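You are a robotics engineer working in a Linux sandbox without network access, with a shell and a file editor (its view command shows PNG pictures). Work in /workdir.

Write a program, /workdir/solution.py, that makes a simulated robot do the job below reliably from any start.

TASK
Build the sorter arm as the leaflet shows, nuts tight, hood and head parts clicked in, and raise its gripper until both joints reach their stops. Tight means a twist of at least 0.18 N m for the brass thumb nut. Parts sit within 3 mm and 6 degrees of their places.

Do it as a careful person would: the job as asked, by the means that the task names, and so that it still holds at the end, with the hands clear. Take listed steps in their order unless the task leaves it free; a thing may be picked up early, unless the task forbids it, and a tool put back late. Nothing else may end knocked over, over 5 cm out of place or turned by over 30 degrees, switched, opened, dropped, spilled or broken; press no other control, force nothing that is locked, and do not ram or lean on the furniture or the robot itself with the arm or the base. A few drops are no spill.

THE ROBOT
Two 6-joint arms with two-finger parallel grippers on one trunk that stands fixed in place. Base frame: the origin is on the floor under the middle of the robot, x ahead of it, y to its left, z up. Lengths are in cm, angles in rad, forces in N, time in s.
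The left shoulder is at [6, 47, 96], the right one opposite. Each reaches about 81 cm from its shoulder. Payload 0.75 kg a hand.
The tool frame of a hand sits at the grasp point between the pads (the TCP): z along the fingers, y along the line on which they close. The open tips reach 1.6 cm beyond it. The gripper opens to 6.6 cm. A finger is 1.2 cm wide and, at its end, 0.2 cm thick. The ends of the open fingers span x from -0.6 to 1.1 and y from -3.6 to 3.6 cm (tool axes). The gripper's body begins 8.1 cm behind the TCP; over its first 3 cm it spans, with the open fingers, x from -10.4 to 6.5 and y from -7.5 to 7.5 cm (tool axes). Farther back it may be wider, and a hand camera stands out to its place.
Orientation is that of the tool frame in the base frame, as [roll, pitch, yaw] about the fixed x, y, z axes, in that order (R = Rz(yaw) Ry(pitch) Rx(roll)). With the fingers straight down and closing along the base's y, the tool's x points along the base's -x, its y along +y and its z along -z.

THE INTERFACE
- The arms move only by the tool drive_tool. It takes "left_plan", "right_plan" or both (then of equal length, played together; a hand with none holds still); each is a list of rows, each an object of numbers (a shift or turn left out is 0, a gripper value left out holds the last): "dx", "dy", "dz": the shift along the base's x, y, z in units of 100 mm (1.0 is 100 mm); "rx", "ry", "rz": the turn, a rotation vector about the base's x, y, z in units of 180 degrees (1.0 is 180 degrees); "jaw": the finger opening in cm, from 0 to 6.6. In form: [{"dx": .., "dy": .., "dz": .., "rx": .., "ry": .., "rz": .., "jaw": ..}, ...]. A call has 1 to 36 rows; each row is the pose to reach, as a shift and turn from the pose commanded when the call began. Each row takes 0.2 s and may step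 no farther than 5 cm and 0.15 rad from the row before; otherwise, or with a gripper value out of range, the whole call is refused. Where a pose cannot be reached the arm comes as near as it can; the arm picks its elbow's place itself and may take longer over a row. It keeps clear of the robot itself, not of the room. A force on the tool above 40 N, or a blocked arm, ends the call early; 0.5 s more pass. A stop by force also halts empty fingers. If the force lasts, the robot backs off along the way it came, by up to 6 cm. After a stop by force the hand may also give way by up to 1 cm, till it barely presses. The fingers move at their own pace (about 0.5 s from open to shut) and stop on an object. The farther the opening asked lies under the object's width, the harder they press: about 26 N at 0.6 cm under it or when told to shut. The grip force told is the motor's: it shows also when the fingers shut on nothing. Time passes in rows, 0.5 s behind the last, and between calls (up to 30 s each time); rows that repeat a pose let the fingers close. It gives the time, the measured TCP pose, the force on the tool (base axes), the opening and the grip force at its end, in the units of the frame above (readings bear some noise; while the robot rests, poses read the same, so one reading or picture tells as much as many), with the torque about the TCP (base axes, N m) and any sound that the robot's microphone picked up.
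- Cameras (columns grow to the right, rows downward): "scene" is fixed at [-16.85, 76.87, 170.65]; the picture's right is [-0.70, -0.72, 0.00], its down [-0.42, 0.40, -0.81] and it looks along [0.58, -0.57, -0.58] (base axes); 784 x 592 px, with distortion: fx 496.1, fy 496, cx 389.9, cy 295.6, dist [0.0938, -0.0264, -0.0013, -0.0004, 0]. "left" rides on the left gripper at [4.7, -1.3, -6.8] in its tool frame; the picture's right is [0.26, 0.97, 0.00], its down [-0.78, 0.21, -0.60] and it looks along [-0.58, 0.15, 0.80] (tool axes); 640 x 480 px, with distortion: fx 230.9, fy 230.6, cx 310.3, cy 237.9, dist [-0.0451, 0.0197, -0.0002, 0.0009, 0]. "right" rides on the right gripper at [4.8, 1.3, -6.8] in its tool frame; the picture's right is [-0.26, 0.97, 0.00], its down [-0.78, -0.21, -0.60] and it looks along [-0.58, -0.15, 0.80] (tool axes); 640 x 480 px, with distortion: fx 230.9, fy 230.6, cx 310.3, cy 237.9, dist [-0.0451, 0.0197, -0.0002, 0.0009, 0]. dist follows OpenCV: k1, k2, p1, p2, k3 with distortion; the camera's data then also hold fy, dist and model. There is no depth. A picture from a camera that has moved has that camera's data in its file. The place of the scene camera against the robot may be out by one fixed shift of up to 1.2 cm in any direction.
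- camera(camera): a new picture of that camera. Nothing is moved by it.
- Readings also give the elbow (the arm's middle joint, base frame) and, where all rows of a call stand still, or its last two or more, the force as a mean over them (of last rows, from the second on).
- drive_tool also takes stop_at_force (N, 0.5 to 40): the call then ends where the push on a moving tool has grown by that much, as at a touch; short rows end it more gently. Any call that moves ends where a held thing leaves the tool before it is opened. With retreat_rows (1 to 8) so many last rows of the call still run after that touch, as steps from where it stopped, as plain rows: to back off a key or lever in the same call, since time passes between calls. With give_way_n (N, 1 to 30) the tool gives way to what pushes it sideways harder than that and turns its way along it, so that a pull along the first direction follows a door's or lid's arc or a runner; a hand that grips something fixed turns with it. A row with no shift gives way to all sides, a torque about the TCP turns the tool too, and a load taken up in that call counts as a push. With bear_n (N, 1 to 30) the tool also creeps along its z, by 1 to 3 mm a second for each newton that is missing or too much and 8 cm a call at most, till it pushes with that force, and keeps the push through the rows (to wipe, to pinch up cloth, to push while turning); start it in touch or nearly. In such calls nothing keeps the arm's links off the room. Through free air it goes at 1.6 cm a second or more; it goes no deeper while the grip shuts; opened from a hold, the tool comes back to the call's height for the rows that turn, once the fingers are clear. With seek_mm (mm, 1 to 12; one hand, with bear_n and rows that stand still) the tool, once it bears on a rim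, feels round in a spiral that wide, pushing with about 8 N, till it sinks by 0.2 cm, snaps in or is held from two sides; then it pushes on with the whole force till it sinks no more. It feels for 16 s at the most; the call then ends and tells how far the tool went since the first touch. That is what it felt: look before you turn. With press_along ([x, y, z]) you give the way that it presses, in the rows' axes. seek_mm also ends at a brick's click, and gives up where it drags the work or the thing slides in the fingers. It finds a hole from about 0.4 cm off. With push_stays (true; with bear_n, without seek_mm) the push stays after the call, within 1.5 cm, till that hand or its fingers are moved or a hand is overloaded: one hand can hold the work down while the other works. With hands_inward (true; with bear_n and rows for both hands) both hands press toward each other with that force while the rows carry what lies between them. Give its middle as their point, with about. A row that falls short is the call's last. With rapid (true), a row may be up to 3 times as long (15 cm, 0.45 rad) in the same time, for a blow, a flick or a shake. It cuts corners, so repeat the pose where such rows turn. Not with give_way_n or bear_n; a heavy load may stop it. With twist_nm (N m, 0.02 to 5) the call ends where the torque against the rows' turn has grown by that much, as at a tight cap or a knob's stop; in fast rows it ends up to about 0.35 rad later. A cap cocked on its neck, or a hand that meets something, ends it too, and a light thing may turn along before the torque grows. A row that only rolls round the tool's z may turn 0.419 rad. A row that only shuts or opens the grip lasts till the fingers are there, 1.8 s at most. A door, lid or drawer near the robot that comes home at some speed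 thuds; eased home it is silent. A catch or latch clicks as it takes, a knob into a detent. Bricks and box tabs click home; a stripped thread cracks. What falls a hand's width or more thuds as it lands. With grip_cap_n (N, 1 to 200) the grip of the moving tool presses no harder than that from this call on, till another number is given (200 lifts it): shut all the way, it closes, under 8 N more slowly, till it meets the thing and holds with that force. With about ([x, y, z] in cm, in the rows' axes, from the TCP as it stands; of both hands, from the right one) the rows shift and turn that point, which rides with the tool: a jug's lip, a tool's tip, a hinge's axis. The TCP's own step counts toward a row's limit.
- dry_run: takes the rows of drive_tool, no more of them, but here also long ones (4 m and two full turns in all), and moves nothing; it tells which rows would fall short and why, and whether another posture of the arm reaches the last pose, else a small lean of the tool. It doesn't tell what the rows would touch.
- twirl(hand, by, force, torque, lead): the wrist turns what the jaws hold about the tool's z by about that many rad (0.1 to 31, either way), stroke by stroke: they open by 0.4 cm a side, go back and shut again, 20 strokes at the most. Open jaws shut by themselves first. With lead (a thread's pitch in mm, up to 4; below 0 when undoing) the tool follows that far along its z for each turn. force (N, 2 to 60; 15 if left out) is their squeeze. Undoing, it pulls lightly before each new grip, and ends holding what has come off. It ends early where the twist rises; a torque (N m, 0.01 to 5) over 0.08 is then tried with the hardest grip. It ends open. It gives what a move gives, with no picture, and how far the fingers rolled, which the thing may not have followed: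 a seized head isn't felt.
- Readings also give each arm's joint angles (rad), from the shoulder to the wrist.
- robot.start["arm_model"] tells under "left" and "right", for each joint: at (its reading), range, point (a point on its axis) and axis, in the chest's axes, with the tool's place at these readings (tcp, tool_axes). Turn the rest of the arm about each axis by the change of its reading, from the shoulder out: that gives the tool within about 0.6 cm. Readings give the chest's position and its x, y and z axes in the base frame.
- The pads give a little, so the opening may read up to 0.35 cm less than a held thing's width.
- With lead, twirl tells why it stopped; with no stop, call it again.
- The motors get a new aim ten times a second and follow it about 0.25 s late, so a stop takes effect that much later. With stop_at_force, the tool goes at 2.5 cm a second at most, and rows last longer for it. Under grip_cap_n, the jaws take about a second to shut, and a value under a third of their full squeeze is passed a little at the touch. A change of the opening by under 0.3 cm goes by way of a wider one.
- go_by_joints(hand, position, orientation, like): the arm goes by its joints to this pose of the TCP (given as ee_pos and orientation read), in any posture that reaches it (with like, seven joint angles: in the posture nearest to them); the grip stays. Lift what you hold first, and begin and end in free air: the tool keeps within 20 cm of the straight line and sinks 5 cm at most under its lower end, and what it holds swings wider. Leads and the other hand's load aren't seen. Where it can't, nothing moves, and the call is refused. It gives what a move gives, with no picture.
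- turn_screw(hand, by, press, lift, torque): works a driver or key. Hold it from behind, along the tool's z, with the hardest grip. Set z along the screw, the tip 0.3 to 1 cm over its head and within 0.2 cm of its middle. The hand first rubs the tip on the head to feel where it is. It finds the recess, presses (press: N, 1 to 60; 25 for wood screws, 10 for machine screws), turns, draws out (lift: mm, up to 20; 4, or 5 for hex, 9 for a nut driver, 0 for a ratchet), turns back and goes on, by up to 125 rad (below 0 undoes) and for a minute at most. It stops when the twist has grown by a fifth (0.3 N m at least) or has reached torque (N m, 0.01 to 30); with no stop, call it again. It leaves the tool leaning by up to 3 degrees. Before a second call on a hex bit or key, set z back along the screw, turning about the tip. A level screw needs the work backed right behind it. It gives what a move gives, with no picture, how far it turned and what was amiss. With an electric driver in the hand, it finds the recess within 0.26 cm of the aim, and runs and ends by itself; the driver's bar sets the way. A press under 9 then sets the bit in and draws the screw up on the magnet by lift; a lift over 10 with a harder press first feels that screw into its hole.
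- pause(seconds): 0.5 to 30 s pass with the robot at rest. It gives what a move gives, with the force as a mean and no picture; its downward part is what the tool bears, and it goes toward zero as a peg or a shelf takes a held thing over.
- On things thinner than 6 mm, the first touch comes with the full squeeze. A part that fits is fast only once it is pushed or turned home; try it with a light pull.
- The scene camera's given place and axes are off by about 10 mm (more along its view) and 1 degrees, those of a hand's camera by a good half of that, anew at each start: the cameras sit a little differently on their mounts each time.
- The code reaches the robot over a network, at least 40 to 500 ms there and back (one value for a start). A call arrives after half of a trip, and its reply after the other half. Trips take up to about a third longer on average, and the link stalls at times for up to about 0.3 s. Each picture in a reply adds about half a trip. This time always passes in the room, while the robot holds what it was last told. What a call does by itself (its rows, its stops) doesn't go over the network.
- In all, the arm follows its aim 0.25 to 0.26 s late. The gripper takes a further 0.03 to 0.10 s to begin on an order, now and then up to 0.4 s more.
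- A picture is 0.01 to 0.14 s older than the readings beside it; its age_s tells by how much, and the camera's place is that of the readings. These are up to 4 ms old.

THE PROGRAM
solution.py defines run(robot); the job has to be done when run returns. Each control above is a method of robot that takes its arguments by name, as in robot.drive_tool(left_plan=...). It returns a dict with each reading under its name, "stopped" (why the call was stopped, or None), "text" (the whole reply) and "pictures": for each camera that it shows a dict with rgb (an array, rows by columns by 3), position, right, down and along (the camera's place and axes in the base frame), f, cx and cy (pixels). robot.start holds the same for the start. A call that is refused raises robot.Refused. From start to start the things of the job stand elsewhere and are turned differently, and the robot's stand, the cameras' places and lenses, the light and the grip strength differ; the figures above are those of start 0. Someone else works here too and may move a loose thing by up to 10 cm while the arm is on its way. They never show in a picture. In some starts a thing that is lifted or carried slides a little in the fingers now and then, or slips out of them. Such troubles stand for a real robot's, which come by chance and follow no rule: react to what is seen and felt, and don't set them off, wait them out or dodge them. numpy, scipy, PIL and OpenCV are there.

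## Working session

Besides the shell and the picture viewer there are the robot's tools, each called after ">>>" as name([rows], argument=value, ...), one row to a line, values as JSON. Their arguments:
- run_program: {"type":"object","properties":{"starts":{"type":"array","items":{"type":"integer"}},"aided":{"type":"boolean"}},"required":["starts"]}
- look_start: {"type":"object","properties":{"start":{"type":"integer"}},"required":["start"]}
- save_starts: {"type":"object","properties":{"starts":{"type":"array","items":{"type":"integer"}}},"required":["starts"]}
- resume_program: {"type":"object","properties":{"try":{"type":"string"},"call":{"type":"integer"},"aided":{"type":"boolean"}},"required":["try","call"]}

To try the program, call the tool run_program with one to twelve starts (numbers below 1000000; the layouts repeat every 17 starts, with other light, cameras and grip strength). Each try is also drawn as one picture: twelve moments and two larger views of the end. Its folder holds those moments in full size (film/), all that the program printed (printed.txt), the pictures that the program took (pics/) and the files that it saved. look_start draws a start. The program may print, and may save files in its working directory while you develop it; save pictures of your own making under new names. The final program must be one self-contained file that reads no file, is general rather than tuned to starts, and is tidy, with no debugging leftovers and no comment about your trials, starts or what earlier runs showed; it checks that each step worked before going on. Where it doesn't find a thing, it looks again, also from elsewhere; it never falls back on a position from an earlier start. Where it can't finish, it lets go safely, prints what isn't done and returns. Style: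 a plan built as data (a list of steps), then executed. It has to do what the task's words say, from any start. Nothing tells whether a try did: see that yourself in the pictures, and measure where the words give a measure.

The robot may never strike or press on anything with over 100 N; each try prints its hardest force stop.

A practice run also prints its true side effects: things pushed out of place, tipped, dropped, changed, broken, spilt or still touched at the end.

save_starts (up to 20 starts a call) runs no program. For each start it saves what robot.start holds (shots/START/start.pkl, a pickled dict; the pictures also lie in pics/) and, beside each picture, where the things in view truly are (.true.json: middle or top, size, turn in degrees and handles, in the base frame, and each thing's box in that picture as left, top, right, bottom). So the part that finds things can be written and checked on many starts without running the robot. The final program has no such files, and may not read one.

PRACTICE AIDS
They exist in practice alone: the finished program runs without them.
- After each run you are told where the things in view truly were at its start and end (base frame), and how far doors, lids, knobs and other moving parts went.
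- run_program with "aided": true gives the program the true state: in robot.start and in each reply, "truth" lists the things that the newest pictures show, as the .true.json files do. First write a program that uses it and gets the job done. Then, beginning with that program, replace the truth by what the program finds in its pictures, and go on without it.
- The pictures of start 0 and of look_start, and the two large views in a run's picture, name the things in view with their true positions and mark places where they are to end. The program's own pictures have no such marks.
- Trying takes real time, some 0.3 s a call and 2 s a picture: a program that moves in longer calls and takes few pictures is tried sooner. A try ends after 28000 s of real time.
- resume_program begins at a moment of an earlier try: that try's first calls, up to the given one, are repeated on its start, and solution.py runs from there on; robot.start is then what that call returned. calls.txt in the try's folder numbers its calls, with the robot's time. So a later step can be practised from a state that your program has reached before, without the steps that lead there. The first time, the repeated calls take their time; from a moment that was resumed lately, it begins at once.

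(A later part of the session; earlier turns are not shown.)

```bash
cd /workdir && cat src/c_models.py src/d_vision.py
```

```text
# ---------------------------------------------------------------- the hand, the kit's base and its parts

def finger_pieces():
    def wedge(outline, thickness):
        inner = np.array([(x, 0.1 * (TIP - z), z) for x, z in outline])
        return FINGER, inner, inner + [(0, thickness(z), 0) for _, z in outline], False
    return [wedge([(0.03, TIP), (1.03, TIP), (2.16, -3.9), (-2.41, -5.1)], lambda z: 0.165 + 0.318 * (TIP - z)),
            wedge([(1.9, -3.55), (2.69, -4.26), (2.93, -4.7), (2.93, -5.1), (2.64, -5.55), (2.08, -5.75), (-1.8, -5.8),
                   (-2.26, -5.55), (-2.41, -5.1)], lambda z: 1.87),
            box(FINGER, (-1.71, 2.08), (0.76, 2.6), (-8.1, -5.8))]


@functools.lru_cache(maxsize=64)
def fingers(gap):
    one = moved(pose((0, gap / 2, 0)), finger_pieces())
    return Solid(one + moved(pose(axes=np.diag([1, -1, 1])), one))


@functools.lru_cache(maxsize=64)
def padded_fingers(gap):
    return Solid(fingers(gap).pieces + [box(FINGER, 0.6, (s * gap / 2, s * (gap / 2 + 0.2)), (0, TIP)) for s in (1, -1)])


TIP, WIDE_OPEN = 1.6, 6.6
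HAND_BODY = Solid([box(FINGER, (-1.9, 2.4), 7.6, (-11.2, -8.1)), box(FINGER, (4.2, 6.5), 2.2, (-9.6, -7.0)),
                   box(FINGER, (1.7, 6.0), 2.0, (-13.5, -9.6)), box(FINGER, (-7.0, 1.7), 1.8, (-15.0, -11.2)),
                   slab(FINGER, [(-8.4, -10.0), (-10.4, -10.4), (-12.7, -13.0), (-11.0, -15.5), (-6.3, -15.0), (-6.3, -11.4)], 1, (-2.4, 2.4)),
                   peg(FINGER, 0, 0, (-24, -15), 4.2, 8)])


def wall(axis, inner, outward, span, z, thickness=0.27):
    """A pocket's wall with its lead-in."""
    outer = inner + outward * thickness
    return slab(ORANGE, [(inner, z[0]), (outer, z[0]), (outer, z[1] - 0.08), (inner + outward * 0.255, z[1]), (inner, z[1] - 0.24)],
                axis, span)


def pocket(x, y, half_x, half_y, z):
    return [piece for s in (1, -1) for piece in (wall(1, x + s * half_x, s, (y - half_y - 0.27, y + half_y + 0.27), z),
                                                 wall(0, y + s * half_y, s, (x - half_x - 0.27, x + half_x + 0.27), z))]


# The base's frame: origin under the middle of its board, FEET above the desk; x toward the head, z up.
DESK, FEET = 75.0, 0.6
BOARD_TOP, DECK_TOP, POST_TOP, HEAD_TOP = 1.5, 6.7, 9.25, 9.2
TURRET_X, ARM_Y, POST_X, POST_Y, PAD_X, FRONT_Y = -8.75, 1.0, 5.25, 5.82, 2.29, -6.0
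SHOULDER_PIVOT, ELBOW_PIVOT = np.array([TURRET_X, ARM_Y, 10.2]), np.array([1.25, ARM_Y, 18.6])
JOINT_RANGES, HEAD_MIDDLE = np.array([30, 25]) * DEG, np.array([13.5, ARM_Y, 10.0])
TUBE_AXIS, TUBE_RADIUS = unit((0.62, 0, -0.785)), 0.95


def base_pieces():
    x, y = TURRET_X, ARM_Y
    pieces = [box(WOOD, 18.25, 9, (0, BOARD_TOP)), box(WOOD, (12, 13.9), (y - 1, y + 1), (BOARD_TOP, HEAD_TOP - 0.4)),
              box(METAL, (x - 4.4, x + 4.4), (y - 4.66, y + 4.66), (DECK_TOP - 0.4, DECK_TOP)),
              peg(PLAIN, x, y, (BOARD_TOP, DECK_TOP - 0.4), 4.0),
              box(ORANGE, (PAD_X - 3.31, PAD_X + 3.31), (FRONT_Y - 2.11, FRONT_Y + 2.11), (BOARD_TOP, 1.9)),
              *pocket(-15.35, 0, 1.09, 2.1, (BOARD_TOP, 3.4)), *pocket(11.76, FRONT_Y, 3.53, 1.77, (BOARD_TOP, 2.31))]
    for s in (1, -1):
        pieces += [box(METAL, (x - 6.02, x + 6.02), (y + s * 4.66, y + s * 7.82), (DECK_TOP - 0.4, DECK_TOP)),
                   wall(0, y + s * 7.49, s, (x - 2.57, x + 2.57), (DECK_TOP, 7.43), 0.32),
                   slab(PLAIN, [(x - 2.7, DECK_TOP), (x + 2.7, DECK_TOP), (x + 2, 11.5), (x + 1, 12.6), (x, 12.85), (x - 1, 12.6),
                                (x - 2, 11.5)], 1, (y + s * 1.9, y + s * 2.25)),
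                   peg(BRASS, PAD_X + s * 2.5, FRONT_Y + s * 1.2, (1.9, 2.4), 0.34, 10),
                   peg(BRASS, PAD_X + s * 2.5, FRONT_Y + s * 1.2, (2.4, 2.87), 0.17, 10)]
        for u, top in ((-1, 10.5), (1, 10.1)):
            pieces += [wall(1, x + u * 2.57, u, (y + s * near, y + s * far), (DECK_TOP, 7.92), 0.49)
                       for near, far in ((4.24, 7.52), (3.02, 3.71))]
            pieces += [peg(METAL, x + u * POST_X, y + s * POST_Y, (DECK_TOP, POST_TOP), 0.6),
                       peg(METAL, x + u * POST_X, y + s * POST_Y, (POST_TOP, top), 0.29, 10)]
    return pieces


def upper_arm_pieces():
    outline = [(TURRET_X - 1.6, 10), (TURRET_X + 1, 8.9), (2.5, 17.5), (2.9, 18.9), (1.9, 20.1), (0.3, 19.8), (TURRET_X - 1.1, 11.4)]
    return [slab(PLAIN, outline, 1, (ARM_Y + s * 1.4, ARM_Y + s * 1.85)) for s in (1, -1)]


def forearm_pieces():
    pieces = [rod(PLAIN, ELBOW_PIVOT - 1.3 * TUBE_AXIS, ELBOW_PIVOT + 11.2 * TUBE_AXIS, 1.15),
              box(METAL, (6.9, 18.05), (ARM_Y - 1.9, ARM_Y + 1.9), (HEAD_TOP - 0.4, HEAD_TOP))]
    pieces += [box(PLAIN, (7.2, 8.9), (ARM_Y + s * 1.2, ARM_Y + s * 1.5), (HEAD_TOP, 11.1)) for s in (1, -1)]
    for x, half_x, half_y in ((10.6, 0.78, 1.53), (13.21, 0.73, 1.34), (16.23, 1.33, 1.63)):
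        pieces += pocket(x, ARM_Y, half_x, half_y, (HEAD_TOP, 9.88))
    return pieces


def lifted(shares):
    """How the upper arm and the forearm have moved once their joints have gone these shares of the way to their stops."""
    upper, fore = (pose(pivot) @ pose(axes=rot_y(-angle)) @ pose(-pivot)
                   for pivot, angle in zip((SHOULDER_PIVOT, ELBOW_PIVOT), shares * JOINT_RANGES))
    return upper, upper @ fore


def base_solid(shares):
    upper, fore = lifted(shares)
    return Solid(base_pieces() + moved(upper, upper_arm_pieces()) + moved(fore, forearm_pieces()))


BASE = base_solid(0)


# A part's frame: origin under the middle of its body, z up, x and y as the base's when it is in place.
def banded_servo(x, y, band, levels, ears, label):
    return [box(material, x, y, z) for material, z in zip((BLACK, band, BLACK), zip(levels, levels[1:]))] + [
        box(BLACK, *ears), box(METAL, x + 0.01, *label)]


def claw_pieces():
    outlines = ([(1.3, 0.63), (1.3, 1.35), (3.6, 2.09), (3.6, 1.41)], [(5.75, 0.42), (5.75, 0.77), (3.6, 2.09), (3.6, 1.41)])
    return [box(BLACK, 1.27, 1.54, (0, 2.1))] + [
        slab(METAL, np.array(outline) * (1, s), 2, (1.0, 1.7)) for outline in outlines for s in (1, -1)]


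SHAPES = {
    'battery': bevelled(BLUE, 3.5, 1.68, 2.0, 0.14) + [box(WHITE, 2.63, 1.23, (1.9, 2.01))],
    'turret servo': banded_servo(0.99, 2.0, RED, (0, 0.9, 2.56, 3.65), (0.84, 2.7, (2.78, 3.03)), (1.44, (1.0, 2.3))) + [
        peg(WHITE, 0, 1.0, (4.1, 4.6), 1.15), peg(WHITE, 0, 1.0, (4.6, 6.0), 0.72)],
    'large servo': [box(BLACK, 2.49, 2.19, (0, 2.5)), box(BLACK, 3.3, (1.13, 1.41), (0.22, 2.28)),
                    box(WHITE, 1.8, (-0.91, 0.6), (2.4, 2.51)), rod(METAL, (1.27, 2.6, 1.25), (1.27, 2.98, 1.25), 1.0)],
    'strap': [box(ORANGE, 6.2, 0.89, (0, 0.6))] + [peg(HOLE, s * POST_X, 0, (0.5, 0.605), 0.37, 10) for s in (1, -1)],
    'thumb nut': [peg(BRASS, 0, 0, (1.3, 1.405), 1.26, 24), peg(KNURL, 0, 0, (0.3, 1.4), 1.27, 24), peg(BRASS, 0, 0, (0.295, 0.4), 1.26, 24),
                  peg(KNURL, 0, 0, (0, 0.3), 0.68), peg(HOLE, 0, 0, (-0.01, 1.41), 0.35, 10)],
    'servo board': [box(GREEN, 3.0, 1.79, (0, 0.16)), box(METAL, 0.9, 0.79, (0.16, 1.6)),
                    box(BLUE, (-2.81, -1.91), (0.02, 1.61), (0.16, 1.03)), box(BLACK, (1.41, 2.78), (-1.6, -0.96), (0.16, 0.9))] + [
        peg(HOLE, s * 2.5, s * 1.19, (0.06, 0.165), 0.23, 8) for s in (1, -1)],
    'hood': [box(GLASS, 3.6, 2.4, (0, 3.0))],
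    'wrist servo': banded_servo(0.75, 1.48, BLUE, (0, 0.66, 1.97, 2.65), (0.61, 1.8, (2.02, 2.22)), (1.07, (0.75, 1.76))) + [
        peg(WHITE, 0, 0.74, (2.95, 3.2), 0.65)],
    'wrist camera': [box(YELLOW, 0.67, 1.27, (0, 4.44)), rod(HOLE, (0.67, 0, 3.58), (1.19, 0, 3.58), 0.58)],
    'claw': claw_pieces(),
}


@dataclass(frozen=True)
class Grip:
    """Where a part may be pinched: the closing line's yaw (degrees), the width there and spots for the fingertips."""
    yaws: tuple
    width: float
    spots: tuple
    lean: int = 45
    cost: float = 0.0
    play: float = 0.2


@dataclass(frozen=True)
class Posture:
    """A way for a part to lie: the side that faces up is tilt away from its top, toward heading (degrees).
    To be turned over, it is pinched across the heading: (width, spot, play) for each place."""
    heading: float = 0.0
    tilt: float = 0.0
    pinches: tuple = ()

    @property
    def axes(self):
        return rot_y(-self.tilt * DEG) @ rot_z(-self.heading * DEG)

    @property
    def up(self):
        return self.axes[2]


UPRIGHT, HALF_TURN = Posture(), pose(axes=rot_z(math.pi))


class Kind:
    """A kind of part. It looks and fits the same after 1 / folds of a turn; it is spotted by its colour.
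    After the motion twin it looks nearly the same, but doesn't fit. Falls are the postures it may topple into."""

    def __init__(self, name, colour, folds, grips, number=1, falls=(), twin=None):
        self.name, self.colour, self.folds, self.grips, self.number = name, colour, folds, grips, number
        self.postures, self.twin = (UPRIGHT, *falls), HALF_TURN if folds == 1 else twin
        self.solid = Solid(SHAPES[name])
        self.core = self.solid.middles[self.solid.materials == colour][0]
        self.radius = float(np.linalg.norm(self.solid.corners - self.core, axis=1).max())

    def height_of(self, points, posture):
        """How high points in the part's frame are above what it lies on."""
        return points @ posture.up - (self.solid.corners @ posture.up).min()

    def lying(self, posture, step):
        """The poses in that posture on the ground over the origin, step degrees of yaw apart."""
        frame = pose() if posture is UPRIGHT else inv(pose(posture.pinches[0][1], posture.axes.T))
        frame = raised(frame, -apply(frame, self.solid.corners)[:, 2].min())
        return [pose(axes=rot_z(yaw * DEG)) @ frame for yaw in np.arange(0, 360 if posture.tilt % 180 else 360 / self.folds, step)]

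    def righted(self, posture):
        """The next posture on the way to upright."""
        return max((other for other in self.postures if other.tilt < posture.tilt - 45), key=lambda other: other.tilt)


def opposite_falls(heading, tilt, *pinches):
    return [Posture(heading + turn, tilt, pinches) for turn in (0, 180)]


KINDS = {kind.name: kind for kind in (
    Kind('battery', BLUE, 2, [Grip((90,), 3.36, ((0, 0, 1.0),))]),
    Kind('turret servo', BLACK, 1, [Grip((0,), 1.98, ((0, -0.5, 2.0),)), Grip((90,), 5.4, ((0, 0, 1.6),)),
                                    Grip((0, 45, 90, 135), 1.44, ((0, 1.0, 5.15),), cost=4.0, play=0.85)],
         falls=opposite_falls(0, 89, (5.4, (0, 0, 2.6), 0.2), (1.44, (0, 1.0, 5.55), 0.95)) + opposite_falls(90, 76, (1.98, (0, 0, 1.9), 0.2))),
    Kind('large servo', BLACK, 1, [Grip((0,), 4.98, ((0, -0.3, 1.4), (0, -1.0, 1.4), (0, -1.6, 1.4)))], number=2),
    Kind('strap', ORANGE, 2, [Grip((90,), 1.78, ((0, 0, 0.08),), lean=30)], number=2),
    Kind('thumb nut', BRASS, 36, [Grip((0, 30, 60, 90, 120, 150), 2.54, ((0, 0, 0.45),), lean=15)], number=2,
         falls=[Posture(0, tilt, ((2.54, (0, 0, 0.85), 0.2),)) for tilt in (90, 180)], twin=pose((0, 0, 1.7), rot_y(math.pi))),
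    Kind('servo board', GREEN, 1, [Grip((0,), 1.8, ((0, 0, 0.5),)), Grip((90,), 1.58, ((0, 0, 0.5),))]),
    Kind('hood', GLASS, 2, [Grip((90,), 4.8, tuple((x, 0, 2.0) for x in (0, -2.0, 2.0, -2.7, 2.7)))]),
    Kind('wrist servo', BLACK, 1, [Grip((0,), 1.5, ((0, 0, 1.2),)), Grip((90,), 3.6, ((0, 0, 1.4),), cost=1.0)],
         falls=opposite_falls(0, 90, (3.6, (0, 0, 1.9), 0.2)) + opposite_falls(90, 81, (1.5, (0, 0, 1.4), 0.2))),
    Kind('wrist camera', YELLOW, 1, [Grip((90,), 2.56, ((0, 0, 2.4),))],
         falls=[Posture(heading, tilt, ((2.56, (0, 0, 2.2), 0.2),)) for heading, tilt in ((0, 90), (180, 80))] + opposite_falls(
             90, 90, (1.34, (0, 0, 1.2), 0.55))),
    Kind('claw', BLACK, 1, [Grip((90,), 3.08, ((0, 0, 0.9),))]))}


@dataclass(frozen=True)
class Seat:
    """A part's place on the base. It meets its guides at the height entry, and is safely between them below sunk."""
    kind: str
    place: tuple
    entry: float
    sunk: float
    yaw: float = 0.0
    threaded: bool = False
    clicks: bool = False

    @property
    def frame(self):
        return pose(self.place, rot_z(self.yaw * DEG))


BATTERY_BAY = Seat('battery', (11.76, FRONT_Y, BOARD_TOP), 0.81, 0.4)
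TURRET_POCKET = Seat('turret servo', (-15.35, 0, BOARD_TOP), 1.9, 0.7)
CRADLES = [Seat('large servo', (TURRET_X, ARM_Y + s * 5.25, DECK_TOP), 1.22, 0.4, 90 + s * 90) for s in (1, -1)]
STRAP_POSTS = [Seat('strap', (TURRET_X, ARM_Y + s * POST_Y, POST_TOP), 1.25, 0.45) for s in (1, -1)]
STUDS = [Seat('thumb nut', (TURRET_X - POST_X, ARM_Y + s * POST_Y, POST_TOP + 0.6), 0.65, 0.8, threaded=True) for s in (1, -1)]
BOARD_PINS = Seat('servo board', (PAD_X, FRONT_Y, 2.4), 0.47, 0.25)
HOOD_PAD = Seat('hood', (PAD_X, FRONT_Y, BOARD_TOP), 2.5, 0.3, clicks=True)
HEAD_POCKETS = [Seat(kind, (x, ARM_Y, HEAD_TOP), 0.68, 0.35, clicks=True)
                for kind, x in (('wrist servo', 10.6), ('wrist camera', 13.21), ('claw', 16.23))]


# ---------------------------------------------------------------- pictures and model fitting

def ramp(value, zero, one):
    return np.clip((value - zero) / (one - zero), 0, 1)


def darkness(light):
    return ramp(np.log(light + 0.03), 0.2, -2.0)


def golden(warm, sunny):
    return ramp(sunny, 0.20, 0.90) * ramp(warm, 0.58, 0.38) * ramp(warm, -0.45, -0.20)


# How much a colour looks like a material, from warm = log(R/G), sunny = log(G/B) and light (the desk: 0, 0, 1).
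LOOKS = {
    ORANGE: lambda warm, sunny, light: ramp(warm, 0.17, 0.68) * ramp(sunny, 0.15, 0.55),
    BRASS: lambda warm, sunny, light: golden(warm, sunny) * ramp(light, 0.1, 0.6),
    KNURL: lambda warm, sunny, light: golden(warm, sunny),
    YELLOW: lambda warm, sunny, light: golden(warm, sunny) * ramp(light, 0.1, 0.4),
    RED: lambda warm, sunny, light: ramp(warm, 0.35, 0.80) * ramp(sunny, 0.90, 0.50),
    BLUE: lambda warm, sunny, light: ramp(sunny, -0.25, -0.65) * ramp(warm, 0.0, -0.20),
    GREEN: lambda warm, sunny, light: ramp(warm, -0.20, -0.65) * ramp(sunny, -0.15, 0.15),
    BLACK: lambda warm, sunny, light: ramp(np.log(light + 0.03), -0.35, -2.0) * ramp(np.hypot(warm, sunny), 1.05, 0.7),
    HOLE: lambda warm, sunny, light: 1.3 * darkness(light),
    WHITE: lambda warm, sunny, light: ramp(light, 0.40, 0.75) * ramp(np.hypot(warm, sunny), 0.45, 0.25),
    GLASS: lambda warm, sunny, light: ramp(warm, -0.03, -0.10) * ramp(light, 0.2, 0.3) * ramp(np.hypot(warm, sunny), 0.75, 0.55),
}


class Picture:
    """Geometry works in the camera's frame and in ideal picture coordinates (x/z, y/z)."""

    def __init__(self, data, tint=None):
        self.rgb = cv2.GaussianBlur(data['rgb'].astype(np.float32), (0, 0), 0.6)
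        self.focal = float(data['f'])
        self.matrix = np.array([[data['f'], 0, data['cx']], [0, data.get('fy', data['f']), data['cy']], [0, 0, 1.0]])
        self.distortion = np.array(data.get('dist', np.zeros(5)), float)
        self.size = np.array(self.rgb.shape[1::-1])
        red, green, blue = np.moveaxis(np.log(self.rgb + 8), 2, 0)
        bright = self.rgb.max(2)
        warm, sunny, level = red - green, green - blue, np.percentile(bright[::4, ::4], 85)
        if tint is None:
            desk = (bright > 0.6 * level) & (bright < 245) & (np.hypot(warm, sunny) < 0.55)
            tint = (np.median(warm[desk]), np.median(sunny[desk])) if desk.any() else (0, 0)
        self.tint = tint
        burnt = self.rgb > 248
        if level > 248:
            gains = np.exp([tint[0] + tint[1], tint[1], 0])
            level = np.percentile((self.rgb[::4, ::4] * gains.max() / gains).max(2), 85)

        def untinted(ratio, cast, above, below):
            return np.where(np.where(ratio < cast, burnt[..., above], burnt[..., below]), np.float32(0), ratio - np.float32(cast))

        self.colours = untinted(warm, tint[0], 0, 1), untinted(sunny, tint[1], 1, 2), bright / np.float32(level)
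        self.maps = {}

    def looks(self, material):
        if material not in self.maps:
            self.maps[material] = LOOKS[material](*self.colours).astype(np.float32)
        return self.maps[material]

    def pixels(self, ideal):
        x, y = ideal[..., 0], ideal[..., 1]
        k1, k2, p1, p2, k3 = self.distortion
        r2 = np.minimum(x * x + y * y, 5.0)
        gain = 1 + r2 * (k1 + r2 * (k2 + r2 * k3))
        x, y = x * gain + 2 * p1 * x * y + p2 * (r2 + 2 * x * x), y * gain + p1 * (r2 + 2 * y * y) + 2 * p2 * x * y
        return np.stack([x * self.matrix[0, 0] + self.matrix[0, 2], y * self.matrix[1, 1] + self.matrix[1, 2]], -1)

    def rays(self, pixels):
        ideal = cv2.undistortPoints(np.asarray(pixels, float).reshape(-1, 1, 2), self.matrix, self.distortion)
        return rays_of(ideal.reshape(-1, 2))

    def shows(self, points, margin=4):
        at = self.pixels(ideal_of(points))
        return (points[:, 2] > 1) & ((at >= margin) & (at <= self.size - 1 - margin)).all(1)


def ideal_of(points):
    return points[:, :2] / np.maximum(points[:, 2:], 1e-3)


def rays_of(ideal):
    return unit(np.c_[ideal, np.ones(len(ideal))])


def sample(image, pixels):
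    pixels = pixels.astype(np.float32)
    return cv2.remap(image, pixels[..., 0], pixels[..., 1], cv2.INTER_LINEAR, borderMode=cv2.BORDER_REPLICATE)


class Outline:
    """Points on the visible edges of a posed solid, with the material on either side of each."""

    def __init__(self, picture, solid, frame, others=(), spacing=3.0):
        edges = solid.edges
        a, b = solid.corners[edges[:, 0]], solid.corners[edges[:, 1]]
        eye = inv(frame)[:3, 3]
        first, second = [((eye - a) * solid.normals[edges[:, k]]).sum(1) > 0 for k in (2, 3)]
        a, b = apply(frame, a), apply(frame, b)
        usable = np.where(edges[:, 5] > 0, first != second, first | second)
        counts = np.linalg.norm(ideal_of(a) - ideal_of(b), axis=1) * picture.focal / spacing
        counts = np.minimum(counts + (np.arange(len(counts)) * 0.618) % 1, 90).astype(int) * usable
        edge = np.repeat(np.arange(len(edges)), counts)
        share = (np.arange(len(edge)) - (np.cumsum(counts) - counts)[edge] + 0.5) / counts[edge]
        points = a[edge] + (b - a)[edge] * share[:, None]
        side = unit(np.cross(points, (b - a)[edge]))
        outward = (solid.normals[edges[edge, 2]] + solid.normals[edges[edge, 3]]) @ frame[:3, :3].T
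        side *= np.where((side * outward).sum(1) < 0, -1, 1)[:, None]
        keep = np.flatnonzero(picture.shows(points))
        ideal, normal = ideal_of(points[keep]), unit(side[keep, :2])
        step = normal * 1.3 / picture.focal
        depth, material, which = (v.reshape(3, -1) for v in cast_all(
            [(solid, frame), *others], rays_of(np.r_[ideal, ideal - step, ideal + step])))
        limit = np.linalg.norm(points[keep], axis=1) - 0.08
        covered = ((which[1:] > 0) & (depth[1:] < limit - 0.3)).any(0) | (material[1:] == FINGER).any(0) & (solid.materials[0] != FINGER)
        good = (depth[0] > limit) & ~covered & (material[1] != material[2]) & (material[1:] != PLAIN).all(0)
        good = np.flatnonzero(good)
        good = np.delete(good, cKDTree(ideal[good]).query_pairs(0.55 * spacing / picture.focal, output_type='ndarray')[:, 1])
        keep = keep[good]
        self.edge, self.share, self.normal = edge[keep], share[keep], normal[good]
        self.points = apply(inv(frame), points[keep])
        self.inner, self.outer = (np.where(m == FINGER, BLACK, m) for m in material[1:, good])
        self.telling = np.isin(self.inner, list(LOOKS)).astype(int) + np.isin(self.outer, list(LOOKS))
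        self.telling[(self.inner == WHITE) & (self.outer == NOTHING) | (self.inner + self.outer == BRASS + KNURL) & np.isin(self.inner, (BRASS, KNURL))] = 0

    def contrast(self, picture, pixels):
        """Inner material's look minus outer material's look at rows of pixels, a row for each point."""
        result = np.zeros(pixels.shape[:2], np.float32)
        for material in set(self.inner) | set(self.outer):
            if material in LOOKS:
                sign = (self.inner == material).astype(int) - (self.outer == material)
                rows = np.flatnonzero(sign * self.telling)
                if len(rows):
                    result[rows] += sign[rows, None] * sample(picture.looks(material), pixels[rows])
        return result / np.maximum(self.telling, 1)[:, None]

    def measure(self, picture, frame, reach):
        """Offset (px) along each normal of the edge in the picture, and how good a match that edge is."""
        ideal = ideal_of(apply(frame, self.points))
        steps = np.arange(-reach - 2, reach + 3)
        pixels = picture.pixels(ideal[:, None] + self.normal[:, None] * steps[:, None] / picture.focal)
        colour = sample(picture.rgb, pixels)
        slope = np.linalg.norm(colour[:, 2:] - colour[:, :-2], axis=2)
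        before, here, after = slope[:, :-2], slope[:, 1:-1], slope[:, 2:]
        contrast = self.contrast(picture, pixels)
        match = np.clip(1.5 * (contrast[:, :-4] - contrast[:, 4:]), 0, 1)
        match[self.telling == 0] = 0.3 if reach <= 3 else 0.15 if reach <= 6 else 0
        quality = match * ramp(here / (colour[:, 2:-2].max(2) + 60), 0.03, 0.11) * ((here >= before) & (here > after))
        best = (quality * np.exp(-0.7 * (steps[2:-2] / reach) ** 2)).argmax(1)
        rows = np.arange(len(best))
        before, here, after = before[rows, best], here[rows, best], after[rows, best]
        fraction = np.clip(0.5 * (after - before) / np.maximum(2 * here - before - after, 1e-3), -0.5, 0.5)
        return best - reach + fraction, quality[rows, best]

    def best_shift(self, picture, frame, reach, step=2):
        """The shift in the picture (px) at which the materials match best, and the mean match there."""
        axis = np.arange(-reach, reach + 1, step)
        shifts = np.stack(np.meshgrid(axis, axis), -1).reshape(-1, 2)
        ideal = ideal_of(apply(frame, self.points))
        sides = [self.contrast(picture, picture.pixels(ideal + self.normal * k / picture.focal)[:, None] + shifts) for k in (-2, 2)]
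        score = (sides[0] - sides[1]).sum(0) / max(np.count_nonzero(self.telling), 1)
        best = (score * (1 - 0.1 * (shifts ** 2).sum(1) / reach ** 2)).argmax()
        return shifts[best], float(score[best])


class Fit:
    """Fits a solid's pose in the camera's frame. The pose may leave the guess by a step (shift, turn) taken
    in the frame hinge, with the given standard deviations."""

    def __init__(self, picture, solid, guess, hinge, spread, others=(), search=0, reaches=(6, 4, 3, 2), spacing=3.0, start=np.zeros(6)):
        self.guess, self.hinge, self.step = guess, hinge, start
        self.prior = np.diag(1 / np.array(spread, float) ** 2)
        self.frame, self.information = self.placed(), self.prior
        self.count = self.found = self.score = self.merit = self.evidence = 0
        if search:
            outline = Outline(picture, solid, self.frame, others, 1.5 * spacing)
            if np.count_nonzero(outline.telling) < 8:
                return
            shift, _ = outline.best_shift(picture, self.frame, search, 2 if search <= 24 else 3)
            self.solve(picture, outline, outline.normal @ shift, 0.2 * (outline.telling > 0), 20.0)
        for reach in reaches:
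            self.outline = outline = Outline(picture, solid, self.frame, others, spacing)
            if len(outline.points) < 6:
                return
            offset, quality = outline.measure(picture, self.frame, reach)
            self.agree = (np.abs(self.solve(picture, outline, offset, quality, 0.3 * reach)) < 1.1) * ramp(quality, 0.05, 0.4)
        telling = outline.telling > 0
        self.count, self.found = np.count_nonzero(telling), float(self.agree[telling].sum())
        self.score = self.found / max(self.count, 1)
        self.merit = (self.found + self.agree[~telling].sum()) / max(self.count + 0.6 * np.count_nonzero(~telling), 1)
        self.evidence = self.agree.sum() - 0.4 * self.count - 0.25 * np.count_nonzero(~telling) - self.step @ self.prior @ self.step

    def placed(self):
        return self.hinge @ pose(self.step[:3], rot(self.step[3:])) @ inv(self.hinge) @ self.guess

    def solve(self, picture, outline, offset, weight, tolerance):
        target = (ideal_of(apply(self.frame, outline.points)) * outline.normal).sum(1) * picture.focal + offset
        axes = self.hinge[:3, :3]
        for turn in range(5):
            points = apply(self.frame, outline.points)
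            along = (ideal_of(points) * outline.normal).sum(1)
            error = target - along * picture.focal
            rate = np.c_[outline.normal, -along] * (picture.focal / points[:, 2:])
            arm = points - apply(self.hinge, self.step[:3])
            slopes = np.c_[rate @ axes, np.cross(arm, rate) @ axes]
            weighted = slopes.T * (0.6 * weight / (1 + (error / (tolerance * max(1, 3 - turn))) ** 2) ** 2)
            self.information = weighted @ slopes + self.prior
            change = np.linalg.solve(self.information, weighted @ error - self.prior @ self.step)
            self.step = np.r_[self.step[:3] + change[:3], rotvec(rot(change[3:]) @ rot(self.step[3:]))]
            self.frame = self.placed()
        return error - slopes @ change

    def doubt(self, point):
        """Standard deviation, along the hinge's axes, of a point given in the camera's frame."""
        arm = apply(inv(self.hinge), point) - self.step[:3]
        slopes = np.c_[np.eye(3), np.cross(np.eye(3), arm).T]
        return np.sqrt(np.diag(slopes @ np.linalg.inv(self.information) @ slopes.T))
```

```bash
cd /workdir && cat src/e_arm.py
```

```text
# ---------------------------------------------------------------- the arms

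class Trouble(Exception):
    """A step didn't go as planned."""


class Arm:
    """One arm. Poses are those of the true fingers; errors holds what the joint readings leave out:
    six joint offsets, a shift of the shoulder and a shift of the tool."""

    MAX_STRETCH, MAX_BIAS = 60.25, np.array([0.35, 0.35, 0.45, 0.02, 0.02, 0.02])

    def __init__(self, robot, side):
        self.robot, self.side = robot, side
        self.sign = 1 if side == 'left' else -1
        self.chain = Chain((6, 47 * self.sign, 96), -self.sign)
        self.errors = np.zeros(12)
        self.held = self.grasp = self.in_hand = self.gripped = None
        self.bias, self.clicks = np.zeros(6), 0
        self.take(robot.start)
        self.aim = self.order = self.sense = self.command = None
        data = robot.start['pictures'][side]
        left, _, right = np.linalg.svd(np.array([data['right'], data['down'], data['along']], float).T)
        self.mount = inv(self.reading) @ pose(data['position'], left @ right)
        self.relax()

    def take(self, reply):
        def value(name):
            return reply[f'{self.side}_{name}']
        self.reply = reply
        self.reading = pose(value('ee_pos'), Rotation.from_euler('xyz', value('orientation')).as_matrix())
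        self.angles = self.chain.inverse(self.reading, np.array(value('joint angles'))[[0, 1, 3, 4, 5, 6]])
        self.gap, self.force = value('finger_gap'), np.array(value('wrist_force'))
        self.twist = -float(self.reading[:3, 2] @ value('torque'))
        heard = str(reply.get('heard'))
        self.clicks += heard.count('snap') - heard.count('pop')

    def hold(self, part, grasp, in_hand):
        self.held, self.grasp, self.in_hand, self.gripped = part, grasp, in_hand, in_hand

    def relax(self, angles=None):
        """Lets the arm rest where it is (or at these angles) without pushing, and fixes the commanded pose there."""
        self.aim, self.sense = self.angles if angles is None else angles, np.zeros(6)
        self.order = self.order_for(self.aim)
        self.command = self.pose_for(self.order)
        try:
            self.take(self.robot.go_by_joints(
                hand=self.side, position=self.command[:3, 3].tolist(), like=self.reply[f'{self.side}_joint angles'],
                orientation=Rotation.from_matrix(self.command[:3, :3]).as_euler('xyz').tolist()))
            fixed = not self.reply['stopped']
        except self.robot.Refused:
            fixed = False
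        if not fixed:
            self.command = self.reading

    def order_for(self, angles):
        """The joint order that brings the readings to these angles, against sag and friction."""
        reach = norm((self.chain.links(angles)[1][3] - self.chain.shoulder)[:2])
        friction = np.array([0.0022, 0.003 + 0.00024 * reach, 0.006, 0.002, 0.0025, 0.0025])
        order = angles + friction * self.sense - (0, 0.00042 * reach, 0.008 + 0.006 * ramp(angles[2], 1.1, 0.7), 0, 0, 0)
        order[2] = max(order[2], ELBOW_SKEW + 0.06)
        return order

    def tool_at(self, angles, errors=None):
        errors = self.errors if errors is None else errors
        return shifted(self.chain.forward(angles + errors[:6]), errors[6:9]) @ pose(errors[9:])

    @property
    def tool(self):
        return self.tool_at(self.angles)

    def angles_for(self, tool):
        """The readings at which the fingers have this pose, or None if it is out of reach."""
        tool = shifted(tool @ pose(-self.errors[9:]), -self.errors[6:9])
        angles = self.chain.inverse(tool) - self.errors[:6]
        bend = angles[2] - ELBOW_SKEW
        inside = (angles > JOINT_LOW).all() and (angles < JOINT_HIGH).all() and angles[4] > 0.15 and bend > 0.13
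        return angles if inside and self.chain.stretch(tool) < self.MAX_STRETCH else None

    def pose_for(self, order):
        return nudged(self.chain.forward(order), self.bias)

    def rows_through(self, orders, pace):
        """Poses that lead through the joint orders in steps of at most pace (cm)."""
        poses, last = [], self.order
        for order in orders:
            for count in itertools.count(1):
                leg = [self.pose_for(q) for q in np.linspace(last, order, count + 1)]
                steps = [difference(b, a) for a, b in zip(leg, leg[1:])]
                if all(norm(step[:3]) < pace and norm(step[3:]) < min(0.125, 0.06 * pace) for step in steps):
                    break
            poses += leg[1:]
            last = order
        return poses

    def send(self, poses, jaw=None, **options):
        """Plays the poses; gives the reason if the robot stopped on the way."""
        for first in range(0, len(poses), 36):
            rows = []
            for goal in poses[first:first + 36]:
                step = difference(goal, self.command) / (10, 10, 10, math.pi, math.pi, math.pi)
                rows.append(dict(zip(('dx', 'dy', 'dz', 'rx', 'ry', 'rz'), step.tolist()), **({} if jaw is None else {'jaw': jaw})))
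            self.take(self.robot.drive_tool(**{self.side + '_plan': rows}, **options))
            self.command = goal
            stopped = self.reply['stopped'] or 'hand out of reach' in self.reply['text'] and f'the {self.side} arm fell short'
            if stopped:
                self.relax()
                return stopped
        return None

    def follow(self, path, pace=3.0, free=True, jaw=None, **options):
        """Drives the readings along a path of joint angles. In free air the remaining error is learnt."""
        orders = []
        for angles in path:
            self.sense = np.where(np.abs(angles - self.aim) > 0.0015, np.sign(angles - self.aim), self.sense)
            self.aim = angles
            orders.append(self.order_for(angles))
        poses = self.rows_through(orders, pace)
        self.order = orders[-1]
        stopped = self.send(poses + poses[-1:], jaw, **options)
        if free and not stopped and self.force[2] > 13:
            self.relax()
            return f'something is in the way of the {self.side} hand'
        if free and not stopped:
            error = np.clip(difference(self.reading, self.chain.forward(self.aim)), -self.MAX_BIAS, self.MAX_BIAS)
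            self.bias = np.clip(self.bias - 0.45 * error, -self.MAX_BIAS, self.MAX_BIAS)
        return stopped

    def line(self, *goals):
        """Joint angles along straight lines from the aim through the goals."""
        path, last = [], self.tool_at(self.aim)
        for goal in goals:
            step = difference(goal, last)
            count = int(max(norm(step[:3]) / 1.2, norm(step[3:]) / 0.1)) + 1
            path += [self.angles_for(nudged(last, step * (k + 1) / count)) for k in range(count)]
            last = goal
        if path[-1] is None:
            raise Trouble(f'the {self.side} arm does not reach')
        return [angles for angles in path if angles is not None]

    def glide(self, *goals, pace=1.25, **options):
        return self.follow(self.line(*goals), pace, **options)

    def aloft(self, tool, back=0.0):
        """Joint angles for the tool, drawn toward the shoulder by back or as far as its reach asks."""
        inward = unit((self.chain.shoulder - tool[:3, 3]) * (1, 1, 0))
        postures = (self.angles_for(shifted(tool, distance * inward)) for distance in np.arange(back, 40, 0.3))
        return next((angles for angles in postures if angles is not None), None)

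    def rise(self, height):
        angles = self.aloft(raised(self.tool, height))
        if angles is None:
            raise Trouble(f'the {self.side} arm does not reach')
        return self.glide(self.tool_at(angles))

    def settle(self, goal, tolerance=0.08, tries=3):
        """Comes down on the goal again and again, so that friction acts alike, till the fingers are there."""
        for _ in range(tries):
            error = difference(self.tool, goal)
            if norm(error[:2]) < tolerance and abs(error[2]) < 2.5 * tolerance and norm(error[3:]) < 0.15 * tolerance:
                break
            top = raised(goal, 1.0)
            top = top if self.angles_for(top) is not None else goal
            stopped = self.glide(top, goal)
            if stopped:
                raise Trouble(stopped)

    def touch_down(self, goal, deepest):
        """Goes down, from a little above the goal's height to deepest below it, till something bears the hand."""
        unloaded = self.force[2]
        for depth in np.arange(0, deepest + 0.3, 0.4):
            stopped = self.glide(raised(goal, -depth), pace=0.6, free=False)
            lag = self.tool[2, 3] - goal[2, 3] + depth
            if stopped or lag > 0.7 or lag > 0.1 and self.force[2] > unloaded + 3:
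                return True
        return False

    @property
    def rolled(self):
        return self.chain.sign * self.aim[5]

    def roll(self, angle, rest=2, **options):
        """Turns the last joint alone (above 0: clockwise as the hand sees it)."""
        count = int(abs(angle) / 0.4) + 1
        poses = [self.command @ pose(axes=rot_z(angle * (k + 1) / count)) for k in range(count)]
        step = np.array([0, 0, 0, 0, 0, self.chain.sign * angle])
        self.aim, self.order = self.aim + step, self.order + step
        return self.send(poses + poses[-1:] * rest, **options)

    def grip(self, jaw, squeeze=200):
        self.send([self.command] * 3, float(min(jaw, WIDE_OPEN)), grip_cap_n=squeeze)


class Calibration:
    """A Kalman filter over both arms' errors and the base's place (x, y, z, yaw), fed with sightings of the base."""

    ARM_SPREAD = [0.02, 0.02, 0.02, 0.05, 0.05, 0.05, 0.5, 0.5, 0.5, 0.1, 0.1, 0.1]
    WOBBLE = np.array([0.08, 0.08, 0.08, 0.003, 0.003, 0.003])

    def __init__(self, arms):
        self.arms = arms
        self.state = np.r_[arms[0].errors, arms[1].errors, 0, 0, DESK + FEET, 0]
        self.covariance = np.diag(np.r_[self.ARM_SPREAD, self.ARM_SPREAD, 1, 1, 0.1, 1] ** 2)

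    def base(self, state=None):
        x, y, z, yaw = (self.state if state is None else state)[24:]
        return pose((x, y, z), rot_z(yaw))

    def restart_base(self, frame):
        for index, value, spread in ((24, frame[0, 3], 10), (25, frame[1, 3], 10), (27, yaw_of(frame), 0.5)):
            self.state[index] = value
            self.covariance[index] = self.covariance[:, index] = 0
            self.covariance[index, index] = spread ** 2

    def loosen_base(self, distance):
        self.covariance[24:, 24:] += np.diag((distance * np.array([1, 1, 0, 0.06])) ** 2)

    def update(self, arm, angles, fit):
        """Takes in a fit of the base; gives the likeliest pose of the base in that camera's frame."""
        first = 12 * self.arms.index(arm)

        def sighted(values):
            eye = arm.tool_at(angles, values[first:first + 12]) @ pose(values[28:31], rot(values[31:])) @ arm.mount
            return inv(eye) @ self.base(values[:28])

        def misfit(values):
            return difference(inv(fit.hinge) @ sighted(values) @ inv(fit.frame) @ fit.hinge, np.eye(4))

        start = values = np.r_[self.state, np.zeros(6)]
        covariance = np.diag(np.r_[np.zeros(24), 0.02, 0.02, 0, 0.0005, self.WOBBLE] ** 2)
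        covariance[:28, :28] += self.covariance
        for _ in range(3):
            error = misfit(values)
            slopes = np.array([(misfit(values + 1e-5 * axis) - error) / 1e-5 for axis in np.eye(34)]).T
            gain = covariance @ slopes.T @ np.linalg.inv(slopes @ covariance @ slopes.T + 4 * np.linalg.inv(fit.information))
            values = start - gain @ (error + slopes @ (start - values))
        self.state, self.covariance = values[:28], (covariance - gain @ slopes @ covariance)[:28, :28]
        for number, each in enumerate(self.arms):
            each.errors = self.state[12 * number:12 * number + 12]
        return sighted(values)
```

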